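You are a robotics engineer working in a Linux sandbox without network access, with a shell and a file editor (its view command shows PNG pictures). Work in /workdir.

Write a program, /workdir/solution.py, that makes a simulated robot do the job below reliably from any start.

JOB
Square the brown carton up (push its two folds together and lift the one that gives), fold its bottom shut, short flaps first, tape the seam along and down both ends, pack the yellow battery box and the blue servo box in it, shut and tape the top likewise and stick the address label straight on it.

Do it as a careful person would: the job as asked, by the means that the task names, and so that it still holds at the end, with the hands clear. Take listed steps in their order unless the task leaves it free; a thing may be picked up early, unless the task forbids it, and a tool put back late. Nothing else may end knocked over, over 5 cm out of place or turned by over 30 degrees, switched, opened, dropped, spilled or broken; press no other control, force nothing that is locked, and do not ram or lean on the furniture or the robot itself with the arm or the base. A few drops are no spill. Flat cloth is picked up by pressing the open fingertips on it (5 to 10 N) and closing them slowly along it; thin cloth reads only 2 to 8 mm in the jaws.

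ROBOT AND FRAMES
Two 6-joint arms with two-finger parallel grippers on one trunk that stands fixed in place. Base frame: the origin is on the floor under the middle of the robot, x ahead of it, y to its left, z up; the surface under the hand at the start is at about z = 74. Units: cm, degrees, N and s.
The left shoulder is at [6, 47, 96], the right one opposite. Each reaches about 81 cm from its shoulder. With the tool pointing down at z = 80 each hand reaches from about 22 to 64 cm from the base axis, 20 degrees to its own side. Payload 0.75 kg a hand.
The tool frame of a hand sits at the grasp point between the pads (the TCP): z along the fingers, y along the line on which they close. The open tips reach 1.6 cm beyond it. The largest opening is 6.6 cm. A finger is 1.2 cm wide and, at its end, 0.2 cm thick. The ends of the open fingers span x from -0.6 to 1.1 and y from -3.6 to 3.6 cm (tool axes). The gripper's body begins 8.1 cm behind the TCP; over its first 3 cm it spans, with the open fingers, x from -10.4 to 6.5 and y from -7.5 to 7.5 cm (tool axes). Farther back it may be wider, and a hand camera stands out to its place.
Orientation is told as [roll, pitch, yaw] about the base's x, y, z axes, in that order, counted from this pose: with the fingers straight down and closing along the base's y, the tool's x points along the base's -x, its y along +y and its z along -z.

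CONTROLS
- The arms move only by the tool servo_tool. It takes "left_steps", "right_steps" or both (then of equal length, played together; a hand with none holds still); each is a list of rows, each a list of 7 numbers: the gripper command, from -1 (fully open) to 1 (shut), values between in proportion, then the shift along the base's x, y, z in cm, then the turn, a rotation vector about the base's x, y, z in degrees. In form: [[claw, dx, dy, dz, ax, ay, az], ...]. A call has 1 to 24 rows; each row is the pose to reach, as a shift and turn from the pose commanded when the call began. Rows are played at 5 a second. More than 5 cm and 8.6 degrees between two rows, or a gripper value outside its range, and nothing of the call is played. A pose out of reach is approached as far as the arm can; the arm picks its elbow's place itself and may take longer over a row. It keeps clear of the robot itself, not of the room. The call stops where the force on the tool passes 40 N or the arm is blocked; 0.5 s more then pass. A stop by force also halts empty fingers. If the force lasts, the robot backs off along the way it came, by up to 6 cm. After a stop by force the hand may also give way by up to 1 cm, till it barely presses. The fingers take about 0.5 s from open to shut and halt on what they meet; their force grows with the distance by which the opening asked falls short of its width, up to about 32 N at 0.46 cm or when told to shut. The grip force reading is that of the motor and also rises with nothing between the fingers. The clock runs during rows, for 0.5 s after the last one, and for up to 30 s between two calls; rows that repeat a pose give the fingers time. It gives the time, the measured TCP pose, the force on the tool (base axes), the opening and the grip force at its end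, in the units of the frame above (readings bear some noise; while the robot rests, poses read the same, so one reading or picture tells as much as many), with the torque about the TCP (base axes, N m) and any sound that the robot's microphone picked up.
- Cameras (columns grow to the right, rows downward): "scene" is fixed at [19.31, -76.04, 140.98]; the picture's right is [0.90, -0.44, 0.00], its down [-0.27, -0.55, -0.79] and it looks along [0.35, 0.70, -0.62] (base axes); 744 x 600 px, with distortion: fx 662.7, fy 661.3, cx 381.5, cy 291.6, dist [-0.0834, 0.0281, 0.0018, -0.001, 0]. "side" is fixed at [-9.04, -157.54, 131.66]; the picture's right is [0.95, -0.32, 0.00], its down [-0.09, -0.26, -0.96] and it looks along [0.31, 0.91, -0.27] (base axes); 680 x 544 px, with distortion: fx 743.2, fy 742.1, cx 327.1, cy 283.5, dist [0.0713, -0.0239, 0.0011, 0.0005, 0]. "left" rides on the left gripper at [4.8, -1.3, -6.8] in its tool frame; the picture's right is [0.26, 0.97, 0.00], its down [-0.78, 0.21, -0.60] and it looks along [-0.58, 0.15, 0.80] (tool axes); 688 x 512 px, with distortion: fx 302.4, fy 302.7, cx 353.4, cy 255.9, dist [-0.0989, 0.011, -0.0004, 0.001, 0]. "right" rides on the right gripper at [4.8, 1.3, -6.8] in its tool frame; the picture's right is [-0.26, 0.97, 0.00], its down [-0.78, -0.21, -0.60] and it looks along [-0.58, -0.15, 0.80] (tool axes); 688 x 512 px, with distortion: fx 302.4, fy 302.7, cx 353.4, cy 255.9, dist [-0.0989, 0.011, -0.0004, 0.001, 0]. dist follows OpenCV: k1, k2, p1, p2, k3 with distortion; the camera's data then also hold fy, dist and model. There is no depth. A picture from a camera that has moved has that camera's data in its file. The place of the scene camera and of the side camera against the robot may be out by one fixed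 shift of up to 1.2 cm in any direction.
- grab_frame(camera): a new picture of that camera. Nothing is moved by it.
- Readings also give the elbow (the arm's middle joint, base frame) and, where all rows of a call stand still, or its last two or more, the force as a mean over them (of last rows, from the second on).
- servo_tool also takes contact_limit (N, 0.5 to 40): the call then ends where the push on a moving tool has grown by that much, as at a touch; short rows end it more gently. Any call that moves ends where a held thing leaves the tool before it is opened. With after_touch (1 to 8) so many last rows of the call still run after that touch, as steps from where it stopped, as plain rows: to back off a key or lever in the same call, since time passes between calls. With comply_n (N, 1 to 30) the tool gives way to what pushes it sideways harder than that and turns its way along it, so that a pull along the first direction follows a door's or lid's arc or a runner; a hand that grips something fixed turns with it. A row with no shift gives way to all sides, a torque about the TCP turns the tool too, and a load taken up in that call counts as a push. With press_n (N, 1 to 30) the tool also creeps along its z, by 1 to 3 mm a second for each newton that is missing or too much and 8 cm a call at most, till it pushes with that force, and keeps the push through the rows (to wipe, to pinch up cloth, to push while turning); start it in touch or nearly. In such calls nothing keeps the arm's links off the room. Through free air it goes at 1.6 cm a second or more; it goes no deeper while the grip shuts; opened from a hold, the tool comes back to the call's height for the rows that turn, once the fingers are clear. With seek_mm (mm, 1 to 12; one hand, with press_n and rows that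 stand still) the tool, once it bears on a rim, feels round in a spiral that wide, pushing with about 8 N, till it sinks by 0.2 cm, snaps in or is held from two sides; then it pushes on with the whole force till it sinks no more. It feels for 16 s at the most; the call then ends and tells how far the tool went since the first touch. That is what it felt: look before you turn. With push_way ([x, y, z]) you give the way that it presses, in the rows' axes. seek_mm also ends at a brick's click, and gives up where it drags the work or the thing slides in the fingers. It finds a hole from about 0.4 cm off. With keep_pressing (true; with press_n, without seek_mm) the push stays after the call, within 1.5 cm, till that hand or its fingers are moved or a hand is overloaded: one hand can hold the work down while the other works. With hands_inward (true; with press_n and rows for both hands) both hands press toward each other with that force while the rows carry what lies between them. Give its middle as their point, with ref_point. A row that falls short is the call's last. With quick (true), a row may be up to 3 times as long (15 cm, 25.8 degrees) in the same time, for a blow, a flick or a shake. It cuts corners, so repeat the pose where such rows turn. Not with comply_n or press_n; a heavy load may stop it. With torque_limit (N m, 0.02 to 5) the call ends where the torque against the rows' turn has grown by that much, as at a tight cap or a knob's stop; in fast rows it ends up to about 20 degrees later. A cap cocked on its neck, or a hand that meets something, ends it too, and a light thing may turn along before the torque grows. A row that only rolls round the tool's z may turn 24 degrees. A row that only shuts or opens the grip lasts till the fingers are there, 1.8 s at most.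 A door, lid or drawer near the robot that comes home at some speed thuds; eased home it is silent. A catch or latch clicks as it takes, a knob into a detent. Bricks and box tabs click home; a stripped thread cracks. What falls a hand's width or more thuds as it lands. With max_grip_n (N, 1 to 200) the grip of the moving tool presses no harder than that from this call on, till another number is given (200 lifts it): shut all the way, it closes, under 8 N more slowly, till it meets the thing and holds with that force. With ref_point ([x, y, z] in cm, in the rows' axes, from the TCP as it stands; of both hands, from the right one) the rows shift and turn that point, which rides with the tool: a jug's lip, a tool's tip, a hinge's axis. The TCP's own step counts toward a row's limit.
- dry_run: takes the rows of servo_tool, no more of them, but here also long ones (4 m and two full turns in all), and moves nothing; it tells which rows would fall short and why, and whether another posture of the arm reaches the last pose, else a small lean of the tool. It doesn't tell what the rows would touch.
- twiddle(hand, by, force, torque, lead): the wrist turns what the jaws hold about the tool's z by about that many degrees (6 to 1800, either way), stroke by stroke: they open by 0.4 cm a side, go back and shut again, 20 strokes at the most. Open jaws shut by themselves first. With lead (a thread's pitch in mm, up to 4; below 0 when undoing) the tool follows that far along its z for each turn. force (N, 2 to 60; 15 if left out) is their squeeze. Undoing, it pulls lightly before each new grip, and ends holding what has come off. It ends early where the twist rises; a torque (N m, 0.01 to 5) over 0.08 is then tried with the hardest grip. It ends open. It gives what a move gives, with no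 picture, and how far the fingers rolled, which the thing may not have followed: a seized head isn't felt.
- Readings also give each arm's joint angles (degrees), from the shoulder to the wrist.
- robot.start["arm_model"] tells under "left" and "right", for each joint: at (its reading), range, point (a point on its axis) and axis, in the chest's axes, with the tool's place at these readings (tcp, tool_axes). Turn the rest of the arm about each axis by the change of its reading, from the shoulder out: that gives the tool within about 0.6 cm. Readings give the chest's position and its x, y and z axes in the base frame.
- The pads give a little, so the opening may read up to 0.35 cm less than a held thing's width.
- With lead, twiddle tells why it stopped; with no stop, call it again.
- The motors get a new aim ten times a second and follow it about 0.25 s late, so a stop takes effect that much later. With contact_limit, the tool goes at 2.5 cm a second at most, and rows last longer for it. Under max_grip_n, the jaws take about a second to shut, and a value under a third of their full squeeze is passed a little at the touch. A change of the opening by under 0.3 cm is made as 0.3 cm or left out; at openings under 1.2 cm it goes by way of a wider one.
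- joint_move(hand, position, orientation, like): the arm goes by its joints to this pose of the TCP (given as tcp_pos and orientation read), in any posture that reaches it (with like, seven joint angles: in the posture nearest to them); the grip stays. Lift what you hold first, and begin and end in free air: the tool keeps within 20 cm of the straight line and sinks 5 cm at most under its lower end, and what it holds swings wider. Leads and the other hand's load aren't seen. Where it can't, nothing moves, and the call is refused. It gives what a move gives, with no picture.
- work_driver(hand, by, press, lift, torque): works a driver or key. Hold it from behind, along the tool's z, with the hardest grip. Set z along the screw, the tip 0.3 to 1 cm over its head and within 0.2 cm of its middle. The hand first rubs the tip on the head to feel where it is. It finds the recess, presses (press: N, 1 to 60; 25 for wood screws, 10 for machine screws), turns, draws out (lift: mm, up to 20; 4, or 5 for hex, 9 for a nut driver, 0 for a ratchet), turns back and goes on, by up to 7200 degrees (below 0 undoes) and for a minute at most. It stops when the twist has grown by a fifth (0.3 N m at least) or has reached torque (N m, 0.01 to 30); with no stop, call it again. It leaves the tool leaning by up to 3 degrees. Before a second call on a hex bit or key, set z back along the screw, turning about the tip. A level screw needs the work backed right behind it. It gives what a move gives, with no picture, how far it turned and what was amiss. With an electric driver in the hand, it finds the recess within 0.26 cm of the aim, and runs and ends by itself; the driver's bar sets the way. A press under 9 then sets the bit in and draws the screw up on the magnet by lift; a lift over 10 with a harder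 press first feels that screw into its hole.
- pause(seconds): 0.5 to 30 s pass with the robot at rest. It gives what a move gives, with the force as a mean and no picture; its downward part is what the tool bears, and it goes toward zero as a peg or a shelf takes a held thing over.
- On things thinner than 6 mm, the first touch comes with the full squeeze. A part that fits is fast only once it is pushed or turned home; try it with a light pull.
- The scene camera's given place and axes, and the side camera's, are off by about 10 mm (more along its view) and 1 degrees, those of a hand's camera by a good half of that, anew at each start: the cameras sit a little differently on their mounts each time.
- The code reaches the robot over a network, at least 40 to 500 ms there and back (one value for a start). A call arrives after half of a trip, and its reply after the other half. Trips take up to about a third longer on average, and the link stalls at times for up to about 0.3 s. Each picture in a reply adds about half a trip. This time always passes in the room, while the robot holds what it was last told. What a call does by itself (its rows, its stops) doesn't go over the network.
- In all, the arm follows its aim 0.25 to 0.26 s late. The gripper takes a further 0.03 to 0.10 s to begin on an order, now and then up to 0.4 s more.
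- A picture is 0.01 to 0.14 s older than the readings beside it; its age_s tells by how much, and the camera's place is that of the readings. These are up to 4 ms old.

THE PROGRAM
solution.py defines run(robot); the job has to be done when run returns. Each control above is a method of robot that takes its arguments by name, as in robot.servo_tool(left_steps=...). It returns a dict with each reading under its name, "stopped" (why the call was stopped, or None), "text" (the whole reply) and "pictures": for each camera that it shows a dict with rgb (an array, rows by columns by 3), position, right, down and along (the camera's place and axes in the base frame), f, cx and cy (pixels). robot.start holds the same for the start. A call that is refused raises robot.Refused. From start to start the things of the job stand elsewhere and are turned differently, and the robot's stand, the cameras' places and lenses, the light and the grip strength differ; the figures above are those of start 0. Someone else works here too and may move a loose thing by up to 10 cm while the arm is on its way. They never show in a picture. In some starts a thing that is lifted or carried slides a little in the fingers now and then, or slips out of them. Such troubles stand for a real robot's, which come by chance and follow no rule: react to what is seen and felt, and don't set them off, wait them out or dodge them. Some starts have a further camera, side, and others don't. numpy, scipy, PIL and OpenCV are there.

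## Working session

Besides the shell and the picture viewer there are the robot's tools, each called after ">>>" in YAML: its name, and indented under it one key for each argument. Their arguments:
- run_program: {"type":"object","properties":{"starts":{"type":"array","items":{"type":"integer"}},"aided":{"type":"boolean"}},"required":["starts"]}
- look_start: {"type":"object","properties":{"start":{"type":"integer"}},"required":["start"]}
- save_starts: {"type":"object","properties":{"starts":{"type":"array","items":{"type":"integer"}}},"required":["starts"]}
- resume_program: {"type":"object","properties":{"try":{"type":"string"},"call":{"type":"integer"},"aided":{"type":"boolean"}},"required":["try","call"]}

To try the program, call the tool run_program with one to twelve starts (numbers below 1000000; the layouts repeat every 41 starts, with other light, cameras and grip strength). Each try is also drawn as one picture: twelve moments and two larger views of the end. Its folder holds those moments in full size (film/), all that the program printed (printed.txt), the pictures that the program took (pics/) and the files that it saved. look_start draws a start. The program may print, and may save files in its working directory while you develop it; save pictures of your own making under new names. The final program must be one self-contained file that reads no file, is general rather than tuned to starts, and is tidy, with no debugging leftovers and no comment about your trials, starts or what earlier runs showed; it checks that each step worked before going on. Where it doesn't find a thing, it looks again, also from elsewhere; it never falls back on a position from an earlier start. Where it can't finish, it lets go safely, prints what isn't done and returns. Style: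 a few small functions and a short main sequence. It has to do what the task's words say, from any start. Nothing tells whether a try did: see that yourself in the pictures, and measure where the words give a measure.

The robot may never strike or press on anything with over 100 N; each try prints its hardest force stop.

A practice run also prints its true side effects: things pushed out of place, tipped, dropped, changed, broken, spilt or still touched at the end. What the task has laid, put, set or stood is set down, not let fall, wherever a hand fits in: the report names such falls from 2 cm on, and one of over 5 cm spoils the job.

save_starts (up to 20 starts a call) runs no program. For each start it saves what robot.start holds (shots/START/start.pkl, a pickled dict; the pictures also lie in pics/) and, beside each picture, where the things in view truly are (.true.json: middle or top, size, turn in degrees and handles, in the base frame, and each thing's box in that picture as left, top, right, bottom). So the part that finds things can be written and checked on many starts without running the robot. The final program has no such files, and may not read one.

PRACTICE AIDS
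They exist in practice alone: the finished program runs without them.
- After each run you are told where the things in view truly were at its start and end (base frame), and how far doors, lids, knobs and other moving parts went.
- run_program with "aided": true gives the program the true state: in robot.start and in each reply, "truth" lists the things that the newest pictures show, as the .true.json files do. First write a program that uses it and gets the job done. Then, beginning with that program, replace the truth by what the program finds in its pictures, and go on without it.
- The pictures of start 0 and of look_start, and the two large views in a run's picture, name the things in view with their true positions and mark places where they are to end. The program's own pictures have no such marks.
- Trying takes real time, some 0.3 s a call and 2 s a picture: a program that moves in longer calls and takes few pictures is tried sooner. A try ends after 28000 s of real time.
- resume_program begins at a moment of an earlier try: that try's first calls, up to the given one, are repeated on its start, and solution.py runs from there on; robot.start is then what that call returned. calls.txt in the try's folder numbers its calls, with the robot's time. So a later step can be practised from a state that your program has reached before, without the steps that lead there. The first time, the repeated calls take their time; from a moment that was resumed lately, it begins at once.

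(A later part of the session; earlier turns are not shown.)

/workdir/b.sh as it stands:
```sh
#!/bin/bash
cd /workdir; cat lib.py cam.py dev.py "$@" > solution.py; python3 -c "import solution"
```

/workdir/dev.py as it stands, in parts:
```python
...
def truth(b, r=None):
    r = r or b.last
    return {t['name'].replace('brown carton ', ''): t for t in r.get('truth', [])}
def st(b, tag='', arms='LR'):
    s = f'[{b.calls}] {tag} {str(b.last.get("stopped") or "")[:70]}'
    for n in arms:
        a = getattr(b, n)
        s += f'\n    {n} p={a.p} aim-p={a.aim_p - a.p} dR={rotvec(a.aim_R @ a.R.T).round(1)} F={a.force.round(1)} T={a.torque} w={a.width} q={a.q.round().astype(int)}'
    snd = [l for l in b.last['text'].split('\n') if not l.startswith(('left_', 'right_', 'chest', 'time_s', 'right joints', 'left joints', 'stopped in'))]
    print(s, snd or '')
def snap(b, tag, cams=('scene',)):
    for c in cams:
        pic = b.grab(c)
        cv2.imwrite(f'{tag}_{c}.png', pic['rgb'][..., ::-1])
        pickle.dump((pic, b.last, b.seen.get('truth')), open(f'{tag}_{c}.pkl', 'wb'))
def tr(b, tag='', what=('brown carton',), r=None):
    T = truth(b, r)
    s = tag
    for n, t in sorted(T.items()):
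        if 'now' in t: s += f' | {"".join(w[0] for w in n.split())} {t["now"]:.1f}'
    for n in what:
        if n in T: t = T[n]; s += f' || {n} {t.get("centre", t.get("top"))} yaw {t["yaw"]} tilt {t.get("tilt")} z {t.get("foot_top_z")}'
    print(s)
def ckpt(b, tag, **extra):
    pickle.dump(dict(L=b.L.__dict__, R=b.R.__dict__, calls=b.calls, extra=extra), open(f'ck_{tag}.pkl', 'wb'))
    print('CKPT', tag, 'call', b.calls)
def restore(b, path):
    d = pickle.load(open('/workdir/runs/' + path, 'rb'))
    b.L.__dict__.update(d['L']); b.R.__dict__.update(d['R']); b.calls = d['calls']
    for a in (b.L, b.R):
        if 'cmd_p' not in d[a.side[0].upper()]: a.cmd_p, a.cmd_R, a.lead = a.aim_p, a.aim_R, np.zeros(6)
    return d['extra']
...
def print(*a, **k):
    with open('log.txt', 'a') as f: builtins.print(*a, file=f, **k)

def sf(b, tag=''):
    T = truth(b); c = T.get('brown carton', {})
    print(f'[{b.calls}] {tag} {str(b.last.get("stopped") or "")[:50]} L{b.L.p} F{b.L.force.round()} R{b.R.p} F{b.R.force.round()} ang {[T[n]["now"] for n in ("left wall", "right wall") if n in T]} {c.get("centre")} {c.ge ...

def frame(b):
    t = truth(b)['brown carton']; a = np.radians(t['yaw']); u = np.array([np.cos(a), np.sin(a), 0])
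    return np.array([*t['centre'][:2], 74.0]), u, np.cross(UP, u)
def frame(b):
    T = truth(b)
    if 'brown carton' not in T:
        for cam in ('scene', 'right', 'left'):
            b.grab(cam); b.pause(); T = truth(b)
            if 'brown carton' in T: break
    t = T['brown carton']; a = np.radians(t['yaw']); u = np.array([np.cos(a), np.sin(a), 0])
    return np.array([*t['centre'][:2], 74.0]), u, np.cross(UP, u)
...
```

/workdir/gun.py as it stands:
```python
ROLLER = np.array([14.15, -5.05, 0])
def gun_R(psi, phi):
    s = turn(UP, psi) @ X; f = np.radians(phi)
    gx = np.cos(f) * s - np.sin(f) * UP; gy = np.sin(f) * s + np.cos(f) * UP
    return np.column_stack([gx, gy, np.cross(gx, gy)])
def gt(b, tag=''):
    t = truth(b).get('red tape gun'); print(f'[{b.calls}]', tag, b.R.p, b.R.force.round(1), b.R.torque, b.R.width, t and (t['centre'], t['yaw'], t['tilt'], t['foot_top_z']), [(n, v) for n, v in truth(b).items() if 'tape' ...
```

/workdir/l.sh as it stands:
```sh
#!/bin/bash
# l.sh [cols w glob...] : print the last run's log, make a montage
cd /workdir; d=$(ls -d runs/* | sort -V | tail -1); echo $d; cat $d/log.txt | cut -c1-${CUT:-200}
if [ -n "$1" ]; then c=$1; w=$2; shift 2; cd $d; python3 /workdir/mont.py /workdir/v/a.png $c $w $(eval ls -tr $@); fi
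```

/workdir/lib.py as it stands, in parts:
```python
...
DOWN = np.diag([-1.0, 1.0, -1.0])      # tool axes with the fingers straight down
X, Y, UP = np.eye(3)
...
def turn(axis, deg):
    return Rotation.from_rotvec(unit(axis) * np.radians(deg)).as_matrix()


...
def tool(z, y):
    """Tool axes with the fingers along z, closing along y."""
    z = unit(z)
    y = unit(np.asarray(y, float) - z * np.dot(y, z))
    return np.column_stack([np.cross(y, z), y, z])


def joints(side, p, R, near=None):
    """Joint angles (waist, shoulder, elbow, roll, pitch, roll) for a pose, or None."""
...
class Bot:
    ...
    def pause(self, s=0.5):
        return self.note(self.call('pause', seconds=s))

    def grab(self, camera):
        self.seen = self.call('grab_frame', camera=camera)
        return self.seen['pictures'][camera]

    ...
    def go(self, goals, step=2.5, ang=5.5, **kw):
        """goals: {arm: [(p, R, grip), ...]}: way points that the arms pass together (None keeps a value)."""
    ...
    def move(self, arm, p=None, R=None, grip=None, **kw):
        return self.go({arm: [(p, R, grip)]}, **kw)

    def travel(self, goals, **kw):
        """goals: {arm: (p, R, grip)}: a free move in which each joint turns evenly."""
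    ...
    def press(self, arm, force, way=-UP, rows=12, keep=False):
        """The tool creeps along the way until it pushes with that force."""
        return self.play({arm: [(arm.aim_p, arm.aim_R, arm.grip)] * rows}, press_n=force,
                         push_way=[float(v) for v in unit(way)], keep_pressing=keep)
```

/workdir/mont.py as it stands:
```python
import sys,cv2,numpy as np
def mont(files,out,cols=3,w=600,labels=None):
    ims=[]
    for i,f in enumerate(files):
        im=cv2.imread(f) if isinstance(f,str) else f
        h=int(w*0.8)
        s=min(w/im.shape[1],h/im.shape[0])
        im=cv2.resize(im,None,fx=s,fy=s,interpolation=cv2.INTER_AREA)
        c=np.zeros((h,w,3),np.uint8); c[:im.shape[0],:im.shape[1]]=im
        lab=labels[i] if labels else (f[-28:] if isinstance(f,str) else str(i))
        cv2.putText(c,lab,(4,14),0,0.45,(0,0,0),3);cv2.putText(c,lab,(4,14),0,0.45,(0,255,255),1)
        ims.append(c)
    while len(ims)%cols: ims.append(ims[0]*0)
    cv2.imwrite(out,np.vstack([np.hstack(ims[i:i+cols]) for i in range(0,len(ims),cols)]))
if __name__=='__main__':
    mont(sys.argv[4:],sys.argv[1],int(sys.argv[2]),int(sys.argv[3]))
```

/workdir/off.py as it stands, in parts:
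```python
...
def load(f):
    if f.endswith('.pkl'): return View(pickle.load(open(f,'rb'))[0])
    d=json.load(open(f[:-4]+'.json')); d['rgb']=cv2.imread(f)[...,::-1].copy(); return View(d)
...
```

>>> resume_program:
  try: "041_start17"
  call: 22
  aided: true

```text
start 17: the program ran to its end; ended at 65 s after 27 calls; force stops 0; side effects: parcel left bottom is still touched; parcel gun is still touched; picture: runs/042_start17/film.png
truly, at the start (base frame, cm): brown carton middle [39.9, -15.4, 74.2], turned -91.0 degrees; yellow battery box middle [44.8, 9.6, 75.7], turned 43.0 degrees; brown carton inside top [36.0, -15.3, 81.3], turned -91.0 degrees; blue servo box middle [33.6, 6.8, 75.4], turned 56.0 degrees; address label middle [56.8, 4.1, 81.5], turned -107.0 degrees; brown carton back wall middle [39.7, -29.4, 75.1], turned to 178.0 degrees (shut 90.0, open 0.0); brown carton back top flap middle [47.8, -29.5, 75.1], turned to 0.0 degrees (shut 90.0, open 0.0); brown carton right wall middle [39.6, -32.4, 74.4], turned to 2.0 degrees (shut 90.0, open 0.0); brown carton right top flap middle [47.4, -32.5, 74.4], turned to -0.0 degrees (shut 90.0, open 0.0); brown carton back bottom flap middle [31.6, -29.3, 75.1], turned to 0.0 degrees (shut 90.0, open 0.0); brown carton right bottom flap middle [31.9, -32.3, 74.4], turned to -0.0 degrees (shut 90.0, open 0.0); brown carton front top flap middle [48.1, -15.5, 74.2], turned to 0.0 degrees (shut 90.0, open 0.0); brown carton left wall middle [40.0, -12.4, 74.8], turned to 2.0 degrees (shut 90.0, open 0.0); brown carton left top flap middle [47.7, -12.5, 74.8], turned to 0.0 degrees (shut 90.0, open 0.0); brown carton front bottom flap middle [31.8, -15.3, 74.2], turned to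 0.0 degrees (shut 90.0, open 0.0); red tape gun middle [44.8, -46.2, 76.9], turned 0.0 degrees
truly, at the end (base frame, cm): brown carton middle [40.4, -16.5, 74.2], turned -91.0 degrees; yellow battery box middle [44.8, 9.6, 75.7], turned 43.0 degrees; brown carton inside top [36.5, -16.4, 81.3], turned -91.0 degrees; blue servo box middle [33.6, 6.8, 75.4], turned 56.0 degrees; address label middle [56.8, 4.1, 81.5], turned -107.0 degrees; brown carton left wall middle [40.5, -13.5, 74.8], turned to 2.0 degrees (shut 90.0, open 0.0); brown carton left bottom flap middle [32.7, -13.3, 74.8], turned to 0.3 degrees (shut 90.0, open 0.0); red tape gun middle [39.6, -19.6, 93.4], turned -180.0 degrees; brown carton front bottom flap middle [32.3, -16.3, 74.2], turned to -0.0 degrees (shut 90.0, open 0.0); brown carton left top flap middle [48.2, -13.6, 74.8], turned to 0.3 degrees (shut 90.0, open 0.0); brown carton front top flap middle [48.6, -16.6, 74.2], turned to -0.0 degrees (shut 90.0, open 0.0); brown carton back wall middle [40.2, -30.5, 75.1], turned to 178.0 degrees (shut 90.0, open 0.0); brown carton back bottom flap middle [32.1, -30.3, 75.0], turned to 0.5 degrees (shut 90.0, open 0.0); brown carton back top flap middle [48.3, -30.6, 75.0], turned to 0.5 degrees (shut 90.0, open 0.0); label feeder middle [59.3, 3.4, 77.7], turned -107.0 degrees; brown carton right wall middle [40.1, -33.5, 74.4], turned to 2.0 degrees (shut 90.0, open 0.0)
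truly, parts that move: brown carton back wall turns from 90 (shut) to 0 (open) degrees: 178 at the start, 178 to 178 on the way, 178 at the end; brown carton back top flap turns from 90 (shut) to 0 (open) degrees: 0 at the start, 0 to 0.6 on the way, 0.5 at the end; brown carton right wall turns from 90 (shut) to 0 (open) degrees: 2 at the start, 2 to 2 on the way, 2 at the end; brown carton right top flap turns from 90 (shut) to 0 (open) degrees: -0 at the start, -0 to -0 on the way, -0 at the end; brown carton back bottom flap turns from 90 (shut) to 0 (open) degrees: 0 at the start, 0 to 0.5 on the way, 0.5 at the end; brown carton right bottom flap turns from 90 (shut) to 0 (open) degrees: -0 at the start, -0 to -0 on the way, -0 at the end; brown carton front top flap turns from 90 (shut) to 0 (open) degrees: 0 at the start, 0 to 0 on the way, -0 at the end; brown carton left wall turns from 90 (shut) to 0 (open) degrees: 2 at the start, 2 to 2 on the way, 2 at the end
```

```bash
cd /workdir; ./l.sh 4 450 '[a-g]*_*.png'
```

```text
runs/042_start17
[26] hang [ 47.06 -18.56 100.75] [ 0.5 -0.4 -8.4] [0.07 0.21 0.02] 2.17 ([51.5, -19.5, 97.8], 9.0, 93, [81.1, 114.5])  
[28] down [ 46.36 -18.65  94.43] [ 0.9 -0.7  1.6] [-0.22  0.19  0.12] 2.17 ([51.0, -19.7, 91.4], 7.0, 93, [74.7, 108.1])  
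roller [ 49.64 -19.07  75.63]
[30] pull 3 [ 43.34 -18.57  94.31] [8.  1.2 5.2] [ 0.02 -0.42  0.24] 2.17 ([48.2, -19.6, 91.4], 4.0, 93, [74.7, 108.1])  
[32] pull 6 [ 40.32 -18.58  94.34] [7.7 1.8 4.1] [ 0.17 -0.36  0.24] 2.17 ([45.3, -19.5, 91.4], 4.0, 93, [74.7, 108.1])  
[33] pull 9 [ 37.46 -18.61  94.39] [7.1 0.3 5.1] [ 0.01 -0.45  0.14] 2.17 ([42.5, -19.5, 91.5], 5.0, 93, [74.8, 108.2])  
[35] pull 12 [ 34.33 -18.63  94.41] [6.9 1.4 3.7] [ 0.18 -0.41  0.23] 2.17 ([39.3, -19.4, 91.5], 5.0, 93, [74.8, 108.2])  
[36] pull 15 [ 31.27 -18.51  94.39] [7.3 0.9 3.8] [ 0.08 -0.4   0.18] 2.17 ([36.3, -19.3, 91.5], 4.0, 92, [74.8, 108.1])  
CKPT a call 38
[39] tilt 85 [ 36.8  -18.41  94.69] [-3.1  0.1 10.1] [-0.03 -0.01 -0.19] 2.17 ([40.3, -19.2, 91.0], 13.0, 91, [75.1, 106.9])  
[41] tilt 95 [ 39.75 -18.43  93.76] [-4.3  1.5  6.4] [ 0.18  0.35 -0.24] 2.17 ([42.1, -19.2, 89.8], 171.0, 91, [73.7, 105.8])  
[43] tilt 105 [ 42.72 -18.48  92.25] [-5.4  0.8  5.1] [ 0.03  0.49 -0.26] 2.17 ([44.0, -19.2, 88.2], 176.0, 91, [71.6, 104.8])  
[45] off [ 40.39 -18.66  92.25] [ 7.4  2.1 -4.3] [0.14 0.3  0.06] 2.17 ([41.6, -19.4, 88.2], 179.0, 90, [71.6, 104.7])  
[47] up [ 38.5  -18.81  97.36] [ 6.2  2.2 -7.5] [-0.03 -0.16 -0.22] 2.17 ([39.6, -19.6, 93.4], -180.0, 90, [76.8, 109.9])  
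```

View /workdir/v/a.png

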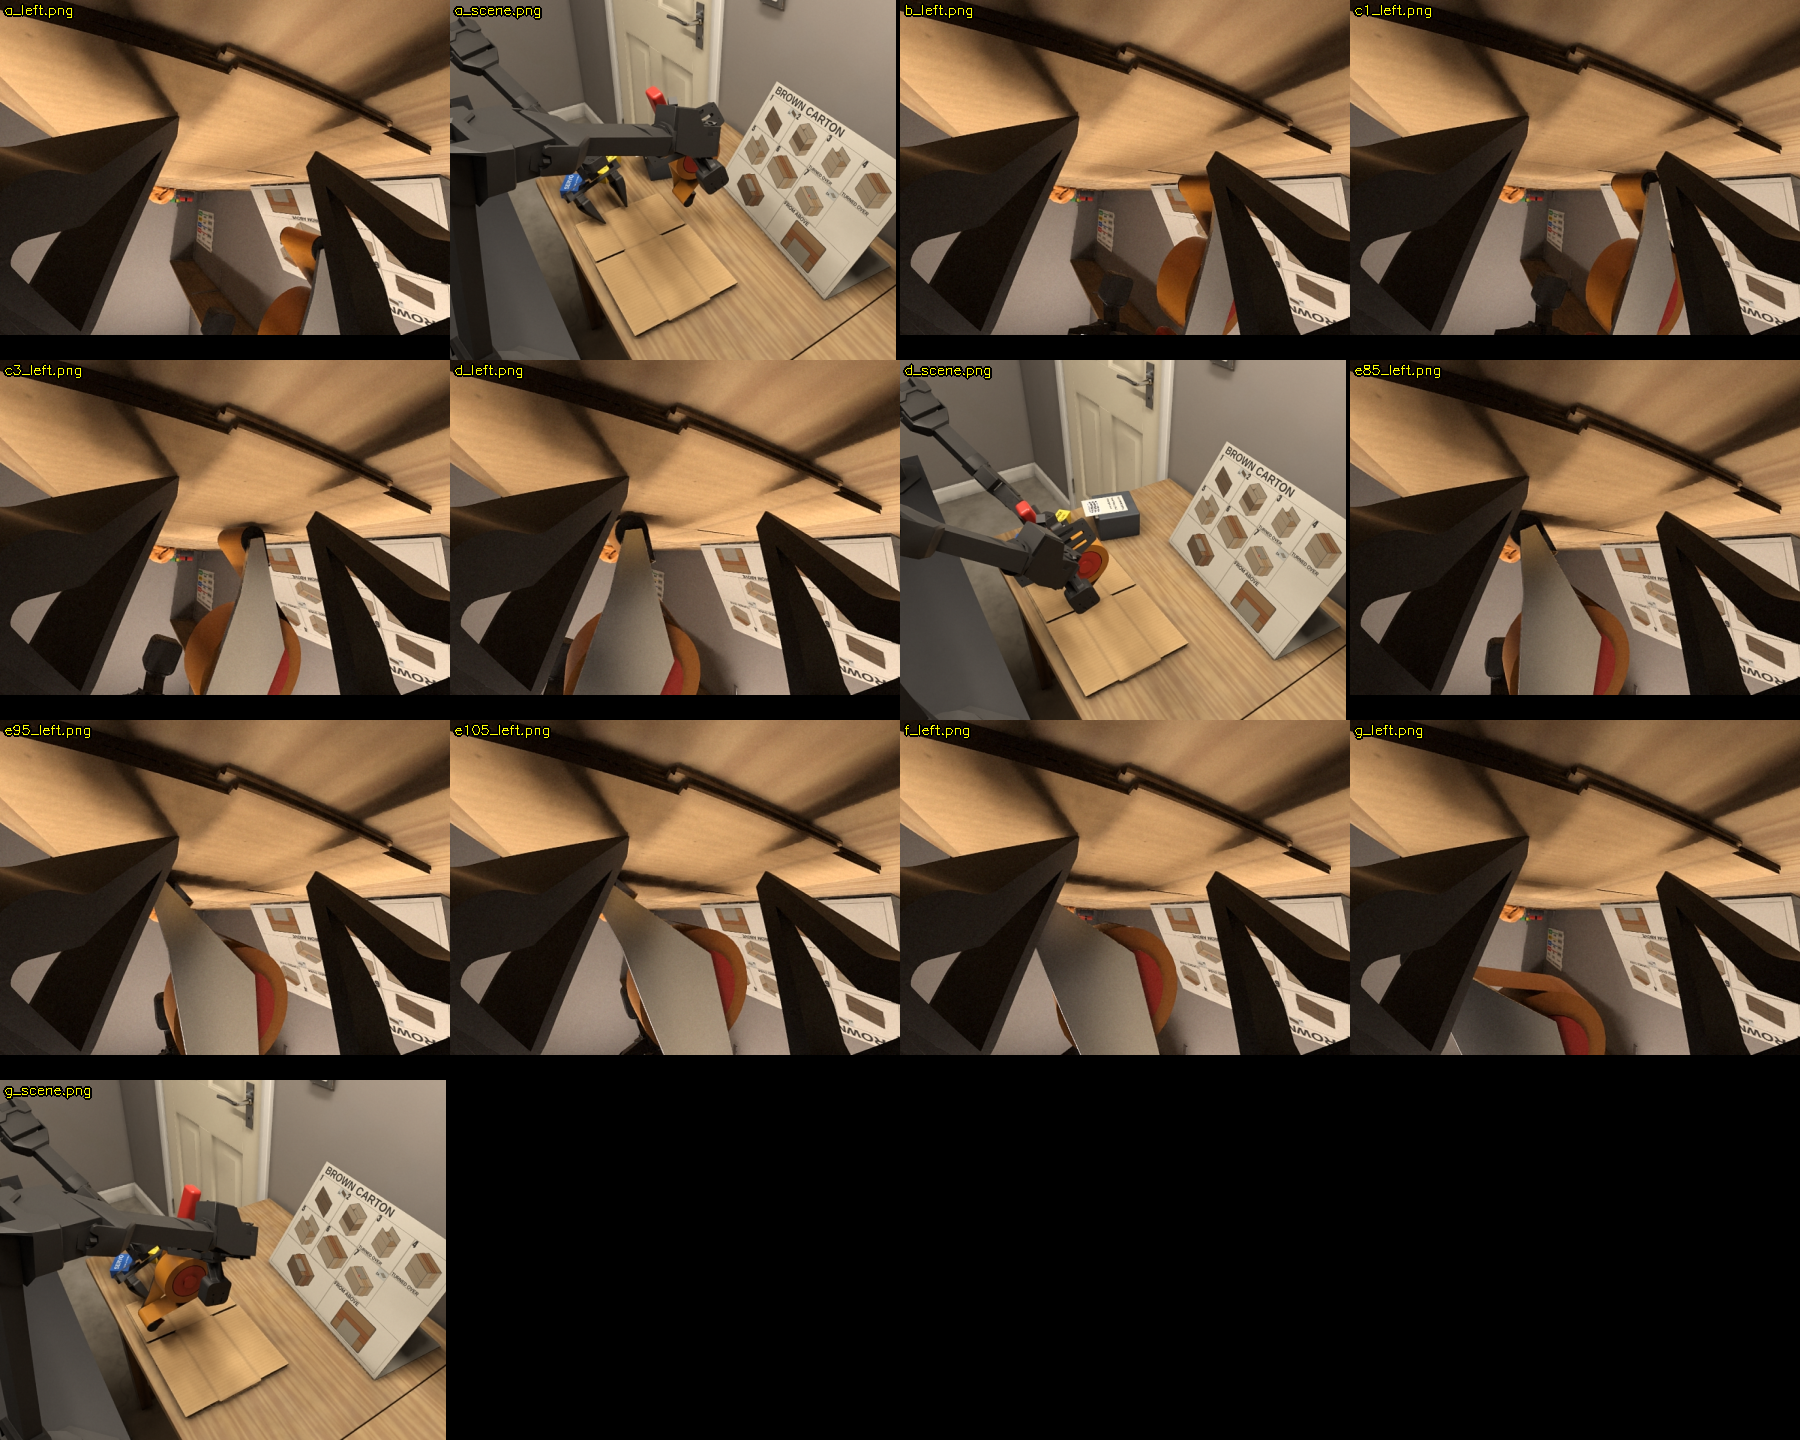

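```bash
cd /workdir; python3 -c "
import cv2,numpy as np
d='runs/042_start17/'
def c(f,x,y,w,h,s): 
    im=cv2.imread(d+f)[y:y+h,x:x+w]; im=np.clip((im/255.)**0.7*255,0,255).astype(np.uint8); return cv2.resize(im,None,fx=s,fy=s,interpolation=cv2.INTER_CUBIC)
a=np.hstack([c('c3_left.png',290,210,200,150,3.5),c('d_left.png',200,200,200,150,3.5)])
b=np.hstack([c('d_scene.png',230,290,280,210,2.5),c('g_scene.png',180,270,280,210,2.5)])
cv2.imwrite('v/a.png',np.vstack([a,b]))"; cat runs/042_start17/printed.txt | tail -5; python3 -c "
import pickle
p=pickle.load(open('/workdir/runs/042_start17/d_left.pkl','rb')); print(p[1]['text']); print([t for t in p[2] if 'gun' in t['name']])"
```

```text
time_s: 53.7
left_tcp_pos: [38.32, -8.87, 77.16]
left_orientation: [16.1, -42.5, -90.7]
left_force: [-2.6, 6.9, 15.0]
left_still pressing with: 12
left_ft_torque: [0.05, 0.61, -0.35]
left_width: 6.58
left_grasp_force: 0.0
left_joint angles: [57.8, 51.5, 0.0, 77.2, 45.1, 9.8, -68.6]
left_elbow: [20.51, 23.99, 110.0]
right_tcp_pos: [31.27, -18.51, 94.39]
right_orientation: [36.8, 52.2, -58.8]
right_force: [7.3, 0.9, 3.8]
right_ft_torque: [0.08, -0.4, 0.18]
right_width: 2.17
right_grasp_force: 31.9
right_joint angles: [28.0, -3.4, 0.0, 140.9, 97.2, 42.1, 25.3]
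right_elbow: [9.71, -44.99, 126.29]
right joints allow a turn about the tool's z of: [150.0, -200.0]
chest position: [-0.02, 0.03, 95.98]
chest axes: [[1.0, 0.0, 0.0003], [0.0, 1.0, -0.0002], [-0.0003, 0.0002, 1.0]]
[{'name': 'red tape gun', 'centre': [36.3, -19.3, 91.5], 'size': [30.7, 12.5, 5.8], 'yaw': 4.0, 'tilt': 92, 'foot_top_z': [74.8, 108.1], 'handles': [[31.2, -19.4, 99.5]]}]
```

View /workdir/v/a.png

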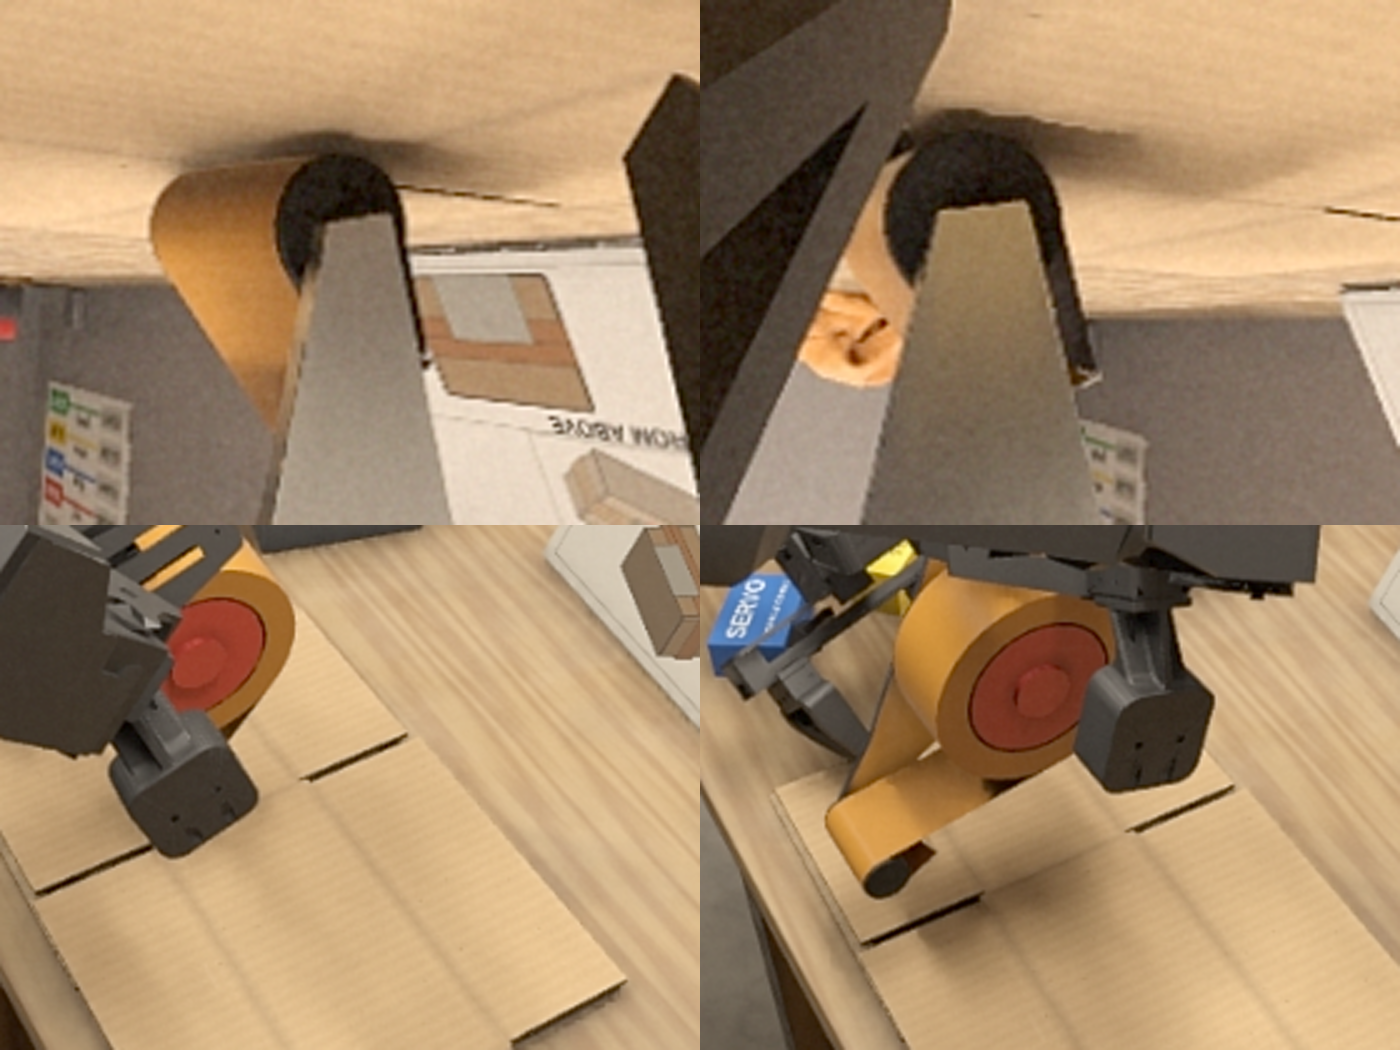

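```bash
cd /workdir; cat > e.py <<'EOF'
def run(robot):
    b = Bot(robot); L, R = b.L, b.R
    restore(b, '041_start17/ck_a.pkl')
    GR = turn(Y, -32) @ DOWN; grip = np.array([-4.9, -1.7, 0]) + 0.5 * GR[:, 2]
    def at(p, psi, phi):
        G = gun_R(psi, phi); return np.array(p, float) + G @ (grip - ROLLER), G @ GR
    for phi in (70, 40):
        b.go({R: [at([48, -25, 80], 0, phi)]}, step=1.5, ang=4, free=True); b.grab('left')
        b.go({R: [at([48, -25, 77], 0, phi)]}, step=1); b.press(R, 14); gt(b, 'down'); b.pause(2); gt(b, 'down')
        b.go({R: [(R.aim_p - 8 * X, None)]}, step=0.4, press_n=14, push_way=[0, 0, -1]); gt(b, 'pull'); snap(b, f'a{phi}', ['left'])
        b.go({R: [(R.aim_p + 5 * UP - 2 * X, None)]}, step=0.5); gt(b, 'up'); snap(b, f'b{phi}', ['left', 'scene'])
EOF
./b.sh gun.py e.py
```

```text
(no output)
```

>>> resume_program:
  try: "041_start17"
  call: 22
  aided: true

```text
start 17: the program ran to its end; ended at 68 s after 20 calls; force stops 0; side effects: parcel left bottom is still touched; parcel gun is still touched; picture: runs/043_start17/film.png
truly, at the start (base frame, cm): brown carton middle [39.9, -15.4, 74.2], turned -91.0 degrees; yellow battery box middle [44.8, 9.6, 75.7], turned 43.0 degrees; brown carton inside top [36.0, -15.3, 81.3], turned -91.0 degrees; blue servo box middle [33.6, 6.8, 75.4], turned 56.0 degrees; address label middle [56.8, 4.1, 81.5], turned -107.0 degrees; brown carton back wall middle [39.7, -29.4, 75.1], turned to 178.0 degrees (shut 90.0, open 0.0); brown carton back top flap middle [47.8, -29.5, 75.1], turned to 0.0 degrees (shut 90.0, open 0.0); brown carton right wall middle [39.6, -32.4, 74.4], turned to 2.0 degrees (shut 90.0, open 0.0); brown carton right top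 flap middle [47.4, -32.5, 74.4], turned to -0.0 degrees (shut 90.0, open 0.0); brown carton back bottom flap middle [31.6, -29.3, 75.1], turned to 0.0 degrees (shut 90.0, open 0.0); brown carton right bottom flap middle [31.9, -32.3, 74.4], turned to -0.0 degrees (shut 90.0, open 0.0); brown carton front top flap middle [48.1, -15.5, 74.2], turned to 0.0 degrees (shut 90.0, open 0.0); brown carton left wall middle [40.0, -12.4, 74.8], turned to 2.0 degrees (shut 90.0, open 0.0); brown carton left top flap middle [47.7, -12.5, 74.8], turned to 0.0 degrees (shut 90.0, open 0.0); brown carton front bottom flap middle [31.8, -15.3, 74.2], turned to 0.0 degrees (shut 90.0, open 0.0); red tape gun middle [44.8, -46.2, 76.9], turned 0.0 degrees
truly, at the end (base frame, cm): brown carton middle [38.5, -17.6, 74.2], turned -103.0 degrees; yellow battery box middle [44.8, 9.6, 75.7], turned 43.0 degrees; brown carton inside top [34.7, -16.7, 81.3], turned -103.0 degrees; blue servo box middle [33.6, 6.8, 75.4], turned 56.0 degrees; address label middle [56.8, 4.1, 81.5], turned -107.0 degrees; brown carton left wall middle [39.2, -14.6, 74.8], turned to 2.0 degrees (shut 90.0, open 0.0); brown carton left bottom flap middle [31.6, -13.0, 74.8], turned to 0.2 degrees (shut 90.0, open 0.0); red tape gun middle [36.4, -27.3, 83.8], turned -10.0 degrees; brown carton back bottom flap middle [27.6, -29.5, 75.1], turned to 0.0 degrees (shut 90.0, open 0.0); brown carton front bottom flap middle [30.6, -15.8, 74.2], turned to 0.0 degrees (shut 90.0, open 0.0); brown carton back wall middle [35.5, -31.2, 75.1], turned to 178.0 degrees (shut 90.0, open 0.0); brown carton right bottom flap middle [27.3, -32.5, 74.4], turned to -0.0 degrees (shut 90.0, open 0.0); brown carton left top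 flap middle [46.8, -16.3, 74.8], turned to 0.0 degrees (shut 90.0, open 0.0); brown carton right wall middle [34.8, -34.2, 74.4], turned to 2.0 degrees (shut 90.0, open 0.0); brown carton front top flap middle [46.5, -19.3, 74.2], turned to 0.0 degrees (shut 90.0, open 0.0); brown carton back top flap middle [43.4, -33.0, 75.0], turned to 0.7 degrees (shut 90.0, open 0.0)
truly, parts that move: brown carton back wall turns from 90 (shut) to 0 (open) degrees: 178 at the start, 178 to 178 on the way, 178 at the end; brown carton back top flap turns from 90 (shut) to 0 (open) degrees: 0 at the start, 0 to 0.7 on the way, 0.7 at the end; brown carton right wall turns from 90 (shut) to 0 (open) degrees: 2 at the start, 2 to 2 on the way, 2 at the end; brown carton right top flap turns from 90 (shut) to 0 (open) degrees: -0 at the start, -0.2 to -0 on the way, -0.2 at the end; brown carton back bottom flap turns from 90 (shut) to 0 (open) degrees: 0 at the start, 0 to 0 on the way, 0 at the end; brown carton right bottom flap turns from 90 (shut) to 0 (open) degrees: -0 at the start, -0 to -0 on the way, -0 at the end; brown carton front top flap turns from 90 (shut) to 0 (open) degrees: 0 at the start, 0 to 0 on the way, 0 at the end; brown carton left wall turns from 90 (shut) to 0 (open) degrees: 2 at the start, 2 to 2 on the way, 2 at the end
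```

```bash
cd /workdir; ./l.sh 3 600 '[a-g]*_*.png'
```

```text
runs/043_start17
[26] down [ 44.72 -24.26  94.3 ] [ 0.5 -1.1  7.4] [-0.14 -0.08  0.09] 2.17 ([49.7, -25.3, 91.4], 8.0, 94, [74.7, 108.2])  
[27] down [ 44.72 -24.25  94.29] [-0.8 -0.9 12.2] [-0.14 -0.08  0.01] 2.17 ([49.7, -25.2, 91.4], 8.0, 94, [74.7, 108.2])  
[28] pull [ 37.11 -24.21  92.14] [7.2 0.  9.6] [ 0.33 -1.34  0.2 ] 2.52 ([43.3, -25.3, 90.5], -1.0, 89, [74.6, 106.4])  
[30] up [ 33.95 -24.47  95.21] [ 5.1  2.1 -8.8] [-0.09  0.08 -0.21] 2.17 ([38.7, -25.6, 92.2], -3.0, 90, [75.7, 108.8])  
[36] down [ 35.73 -24.47  87.91] [-1.6 -0.5  4.4] [-0.32 -0.79  0.12] 2.26 ([43.2, -26.8, 87.6], -6.0, 89, [74.4, 100.8])  
[37] down [ 35.78 -24.47  87.87] [ 0.  -0.6  4.2] [-0.21 -0.7   0.07] 2.23 ([43.2, -26.8, 87.6], -6.0, 89, [74.4, 100.8])  
[38] pull [ 29.05 -24.47  82.98] [11.6 -0.1  4.8] [-0.12 -1.41  0.17] 2.73 ([37.0, -27.1, 83.8], -10.0, 82, [74.0, 93.7])  
STOP 40 out of reach ["right hand out of reach, approached as far as the arm can: row 2 (row 2: the arm would meet the robot's body; short by 0.8 cm and 0.0 degrees)"]
[40] up [ 28.53 -24.62  82.97] [ 8.3 -2.6 -3.7] [ 0.13 -1.57  0.01] 2.75 ([36.4, -27.3, 83.8], -10.0, 81, [74.0, 93.7])  
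```

View /workdir/v/a.png

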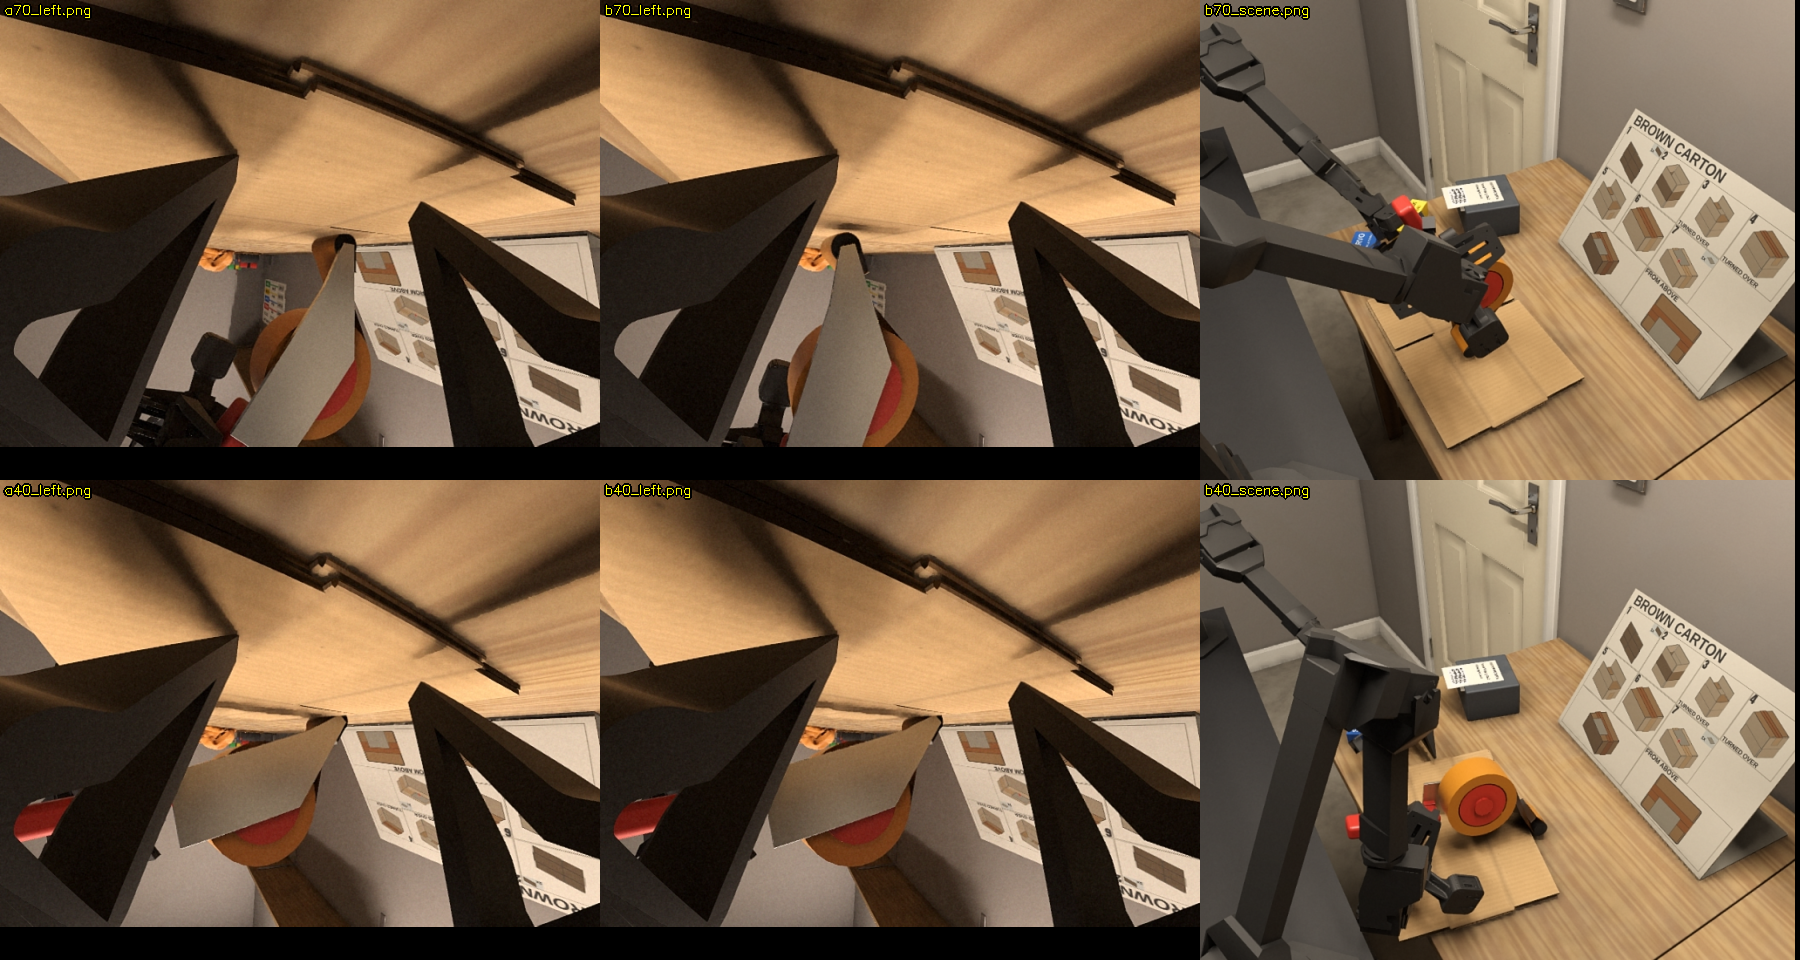

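```bash
cd /workdir
cat > e.py <<'EOF'
def run(robot):
    b = Bot(robot); L, R = b.L, b.R
    x = restore(b, '038_start13/ck_b.pkl'); zr = x['zr']; b.grab('scene'); b.pause()
    c, u, h = frame(b)
    def P(a, d, z): return c + a * u + d * h + z * UP
    RR = tool(-UP - 0.3 * u, -h)
    def at(th, pre): t = np.radians(th); return P(10.17 - 1.8 + 14.35 * np.cos(t), 0, 0.35 + 14.35 * np.sin(t) - pre) - 1.6 * RR[:, 2], RR
    b.go({R: [(R.aim_p + 10 * UP, RR), at(64, -3)]}, free=True); sf(b, 'above')
    b.go({R: [at(64, 0)] + [at(th, 0.9) for th in (70, 80, 90, 98)]}, step=0.7); sf(b, 'drag')
    b.go({L: [(L.aim_p - 4 * u + UP, None), (L.aim_p - 14 * u + 14 * UP, None)]}); sf(b, 'L away')
    for m in (120, 130, 140):
        b.go({R: [at(th, 0.9) for th in range(100, m + 1, 5)]}, step=0.7); sf(b, f'over {m}')
        b.go({R: [at(th, 0.9) for th in range(m, 89, -5)] + [at(90, -2)]}, step=0.7); sf(b, f'rest')
        if truth(b)['left wall']['now'] > 86: break
        c, u, h = frame(b); th0 = truth(b)['left wall']['now']
        b.go({R: [at(th0, -2), at(th0, 0)] + [at(th, 0.9) for th in np.linspace(th0 + 4, 98, 4)]}, step=0.7); sf(b, 'drag')
    snap(b, 'b', ['side', 'scene'])
    ckpt(b, 'b')
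EOF
./b.sh gun.py e.py
```

```text
(no output)
```

>>> resume_program:
  try: "038_start13"
  call: 109
  aided: true

```text
start 13: the program ran to its end; ended at 318 s after 18 calls; force stops 0; side effects: none; picture: runs/044_start13/film.png
truly, at the start (base frame, cm): brown carton middle [37.1, 2.3, 74.2], turned -90.0 degrees; yellow battery box middle [39.3, 23.6, 75.7], turned -106.0 degrees; brown carton inside top [33.2, 2.3, 81.3], turned -90.0 degrees; blue servo box middle [30.3, 22.1, 75.4], turned 24.0 degrees; address label middle [51.9, 19.0, 81.5], turned -102.0 degrees; brown carton back bottom flap middle [29.0, -11.7, 75.1], turned to 0.0 degrees (shut 90.0, open 0.0); brown carton back wall middle [37.1, -11.7, 75.1], turned to 178.0 degrees (shut 90.0, open 0.0); brown carton right bottom flap middle [29.4, -14.7, 74.4], turned to -0.0 degrees (shut 90.0, open 0.0); brown carton front bottom flap middle [29.0, 2.3, 74.2], turned to 0.0 degrees (shut 90.0, open 0.0); brown carton left bottom flap middle [29.4, 5.3, 74.8], turned to 0.0 degrees (shut 90.0, open 0.0); brown carton right wall middle [37.2, -14.8, 74.4], turned to 2.0 degrees (shut 90.0, open 0.0); brown carton left wall middle [37.1, 5.3, 74.8], turned to 2.0 degrees (shut 90.0, open 0.0); brown carton back top flap middle [45.3, -11.7, 75.1], turned to 0.0 degrees (shut 90.0, open 0.0); brown carton right top flap middle [44.9, -14.7, 74.4], turned to -0.0 degrees (shut 90.0, open 0.0); brown carton front top flap middle [45.3, 2.3, 74.2], turned to 0.0 degrees (shut 90.0, open 0.0); brown carton left top flap middle [44.9, 5.3, 74.8], turned to 0.0 degrees (shut 90.0, open 0.0)
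truly, at the end (base frame, cm): brown carton middle [43.7, -6.9, 74.2], turned -74.0 degrees; yellow battery box middle [39.3, 23.6, 75.7], turned -106.0 degrees; blue servo box middle [30.3, 22.1, 75.4], turned 24.0 degrees; address label middle [51.9, 19.0, 81.5], turned -102.0 degrees; brown carton back wall middle [43.8, -7.1, 88.5], turned to 90.8 degrees (shut 90.0, open 0.0); brown carton back top flap middle [51.6, -4.8, 88.8], turned to -3.8 degrees (shut 90.0, open 0.0); brown carton back bottom flap middle [36.4, -9.2, 90.3], turned to -30.2 degrees (shut 90.0, open 0.0); brown carton right wall middle [46.6, -16.8, 81.4], turned to 89.2 degrees (shut 90.0, open 0.0); brown carton right top flap middle [54.0, -14.5, 81.3], turned to 1.2 degrees (shut 90.0, open 0.0); brown carton right bottom flap middle [39.1, -18.8, 81.3], turned to 1.2 degrees (shut 90.0, open 0.0); brown carton left wall middle [40.9, 2.8, 81.4], turned to 89.2 degrees (shut 90.0, open 0.0); brown carton left top flap middle [48.4, 4.5, 81.4], turned to 8.3 degrees (shut 90.0, open 0.0); brown carton left bottom flap middle [33.5, 0.6, 81.4], turned to 0.3 degrees (shut 90.0, open 0.0); brown carton front top flap middle [51.5, -4.6, 74.2], turned to 1.0 degrees (shut 90.0, open 0.0); brown carton front bottom flap middle [35.9, -9.2, 74.2], turned to 1.0 degrees (shut 90.0, open 0.0); label feeder middle [54.4, 18.5, 77.7], turned -102.0 degrees
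truly, parts that move: brown carton back bottom flap turns from 90 (shut) to 0 (open) degrees: 0 at the start, -30.2 to 0 on the way, -30.2 at the end; brown carton back wall turns from 90 (shut) to 0 (open) degrees: 178 at the start, 45 to 178 on the way, 90.8 at the end; brown carton right bottom flap turns from 90 (shut) to 0 (open) degrees: -0 at the start, -0 to 1.4 on the way, 1.2 at the end; brown carton front bottom flap turns from 90 (shut) to 0 (open) degrees: 0 at the start, 0 to 1 on the way, 1 at the end; brown carton left bottom flap turns from 90 (shut) to 0 (open) degrees: 0 at the start, 0 to 0.3 on the way, 0.3 at the end; brown carton right wall turns from 90 (shut) to 0 (open) degrees: 2 at the start, 2 to 135 on the way, 89.2 at the end; brown carton left wall turns from 90 (shut) to 0 (open) degrees: 2 at the start, 2 to 135 on the way, 89.2 at the end; brown carton back top flap turns from 90 (shut) to 0 (open) degrees: 0 at the start, -16.3 to 0 on the way, -3.8 at the end
```

```bash
cd /workdir; ./l.sh 2 600 '[a-g]*_*.png'
```

```text
runs/044_start13
[112] above  L[42.68  2.91 76.74] F[-1.  4.  6.] R[ 49.67 -23.13  91.36] F[-9. -4. -1.] ang [63.8, 63.8] [46.7, -8.4, 74.2] -79.0 tilt 0
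[113] drag  L[42.67  2.92 76.71] F[-1.  6.  6.] R[ 48.13 -14.77  90.5 ] F[-8. -4.  8.] ang [99.9, 99.9] [46.9, -8.5, 74.2] -77.0 tilt 0
[114] L away  L[39.78 16.34 90.88] F[ 7. -5. -2.] R[ 48.12 -14.66  90.48] F[-8. -3.  8.] ang [100.3, 100.3] [46.9, -8.6, 74.2] -77.0 tilt 0
[115] over 120  L[39.75 16.44 90.89] F[ 6. -5. -3.] R[46.82 -9.38 88.27] F[-8. -4.  5.] ang [124.5, 124.5] [46.9, -8.6, 74.2] -77.0 tilt 0
[116] rest  L[39.68 16.48 90.9 ] F[ 5. -4. -3.] R[ 48.5  -17.24  92.  ] F[-0.  0. -4.] ang [73.8, 73.8] [47.4, -11.4, 74.2] -78.0 tilt 0
[118] drag  L[39.66 16.51 90.97] F[ 3. -1. -2.] R[ 48.95 -18.19  89.45] F[-8. -6.  1.] ang [64.8, 64.8] [45.6, -5.7, 74.2] -75.0 tilt 0
[119] over 130  L[39.66 16.53 91.01] F[ 4. -3. -1.] R[ 47.74 -11.56  86.23] F[-7. -9.  3.] ang [42.4, 42.4] [42.5, 0.1, 74.2] -69.0 tilt 0
[120] rest  L[39.65 16.57 91.07] F[ 3. -2. -2.] R[ 49.42 -20.26  92.02] F[-1. -1. -5.] ang [48.1, 48.1] [42.8, 0.0, 74.2] -71.0 tilt 0
[122] drag  L[39.64 16.6  91.16] F[ 2. -1. -2.] R[45.19 -6.33 90.63] F[-8. -7.  9.] ang [97.4, 97.4] [42.7, 0.1, 74.2] -70.0 tilt 0
[123] over 140  L[39.64 16.59 91.19] F[ 2. -2. -1.] R[43.55  1.28 86.74] F[-12. -24.  20.] ang [135.0, 135.0] [43.6, -2.9, 74.2] -71.0 tilt 0
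[125] rest  L[39.66 16.61 91.26] F[ 1. -1. -2.] R[45.88 -8.61 91.7 ] F[-1. -1. -4.] ang [89.4, 89.4] [43.7, -6.9, 74.2] -74.0 tilt 0
CKPT b call 127
```

```bash
cd /workdir
cat > e.py <<'EOF'
def tips(C, Rc, side, half, e, off=np.zeros(3), grip=-0.3):
    """Rc = [u, h, n]: fingertips on an end wall, tip line along h"""
    s = 1 if side == 'right' else -1
    u, h, n = Rc.T
    z = -s * u * np.cos(np.radians(e)) - n * np.sin(np.radians(e))
    Rm = tool(z, -s * h)
    return C + Rc @ off + s * half * u - 1.6 * z, Rm, grip
def run(robot):
    b = Bot(robot); L, R = b.L, b.R
    restore(b, '044_start13/ck_b.pkl'); b.grab('scene'); b.pause()
    c, u, h = frame(b); C = c + 7.35 * UP; Rc = np.column_stack([u, h, UP]); off = np.array([0, -1.3, 0])
    both = lambda C, Rc, half, e: {a: [tips(C, Rc, a.side, half, e, off)] for a in (L, R)}
    for a in (L, R): p = tips(C, Rc, a.side, 10, 35, off); print(a.side, p[1][:, 0], joints(a.side, *p[:2]))
    b.move(R, R.aim_p + 6 * UP + 8 * u)
    b.travel({a: tips(C + 6 * UP, Rc, a.side, 14, 35, off) for a in (L, R)})
    b.go(both(C, Rc, 12, 35), free=True); sf(b, 'near')
    b.go(both(C, Rc, 9.6, 35), step=0.6); sf(b, 'grip'); st(b)
    path = {L: [], R: []}; C1 = np.array([37, -10, 74 + 11.55])
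    for t in np.linspace(0, 1, 10):
        Rt = turn(UP, -16 * t) @ turn(-u, 90 * t) @ Rc
        Ct = C + (C1 - C) * t; Ct[2] = 74 + 1.5 + 7.35 * np.cos(t * np.pi / 2) + 11.55 * np.sin(t * np.pi / 2)
        for a in (L, R): path[a].append(tips(Ct, Rt, a.side, 9.6, 35 - 45 * t, off))
    b.go(path, step=1.2, ang=4); sf(b, 'turned'); st(b); snap(b, 'a', ['side', 'scene'])
    b.go(both(C1, Rt, 9.6, -10), step=0.5); sf(b, 'down')
    b.go(both(C1, Rt, 14, -10), step=0.7); sf(b, 'free'); snap(b, 'b', ['side', 'scene']); tr(b)
    ckpt(b, 'b')
EOF
./b.sh gun.py e.py
```

```text
(no output)
```

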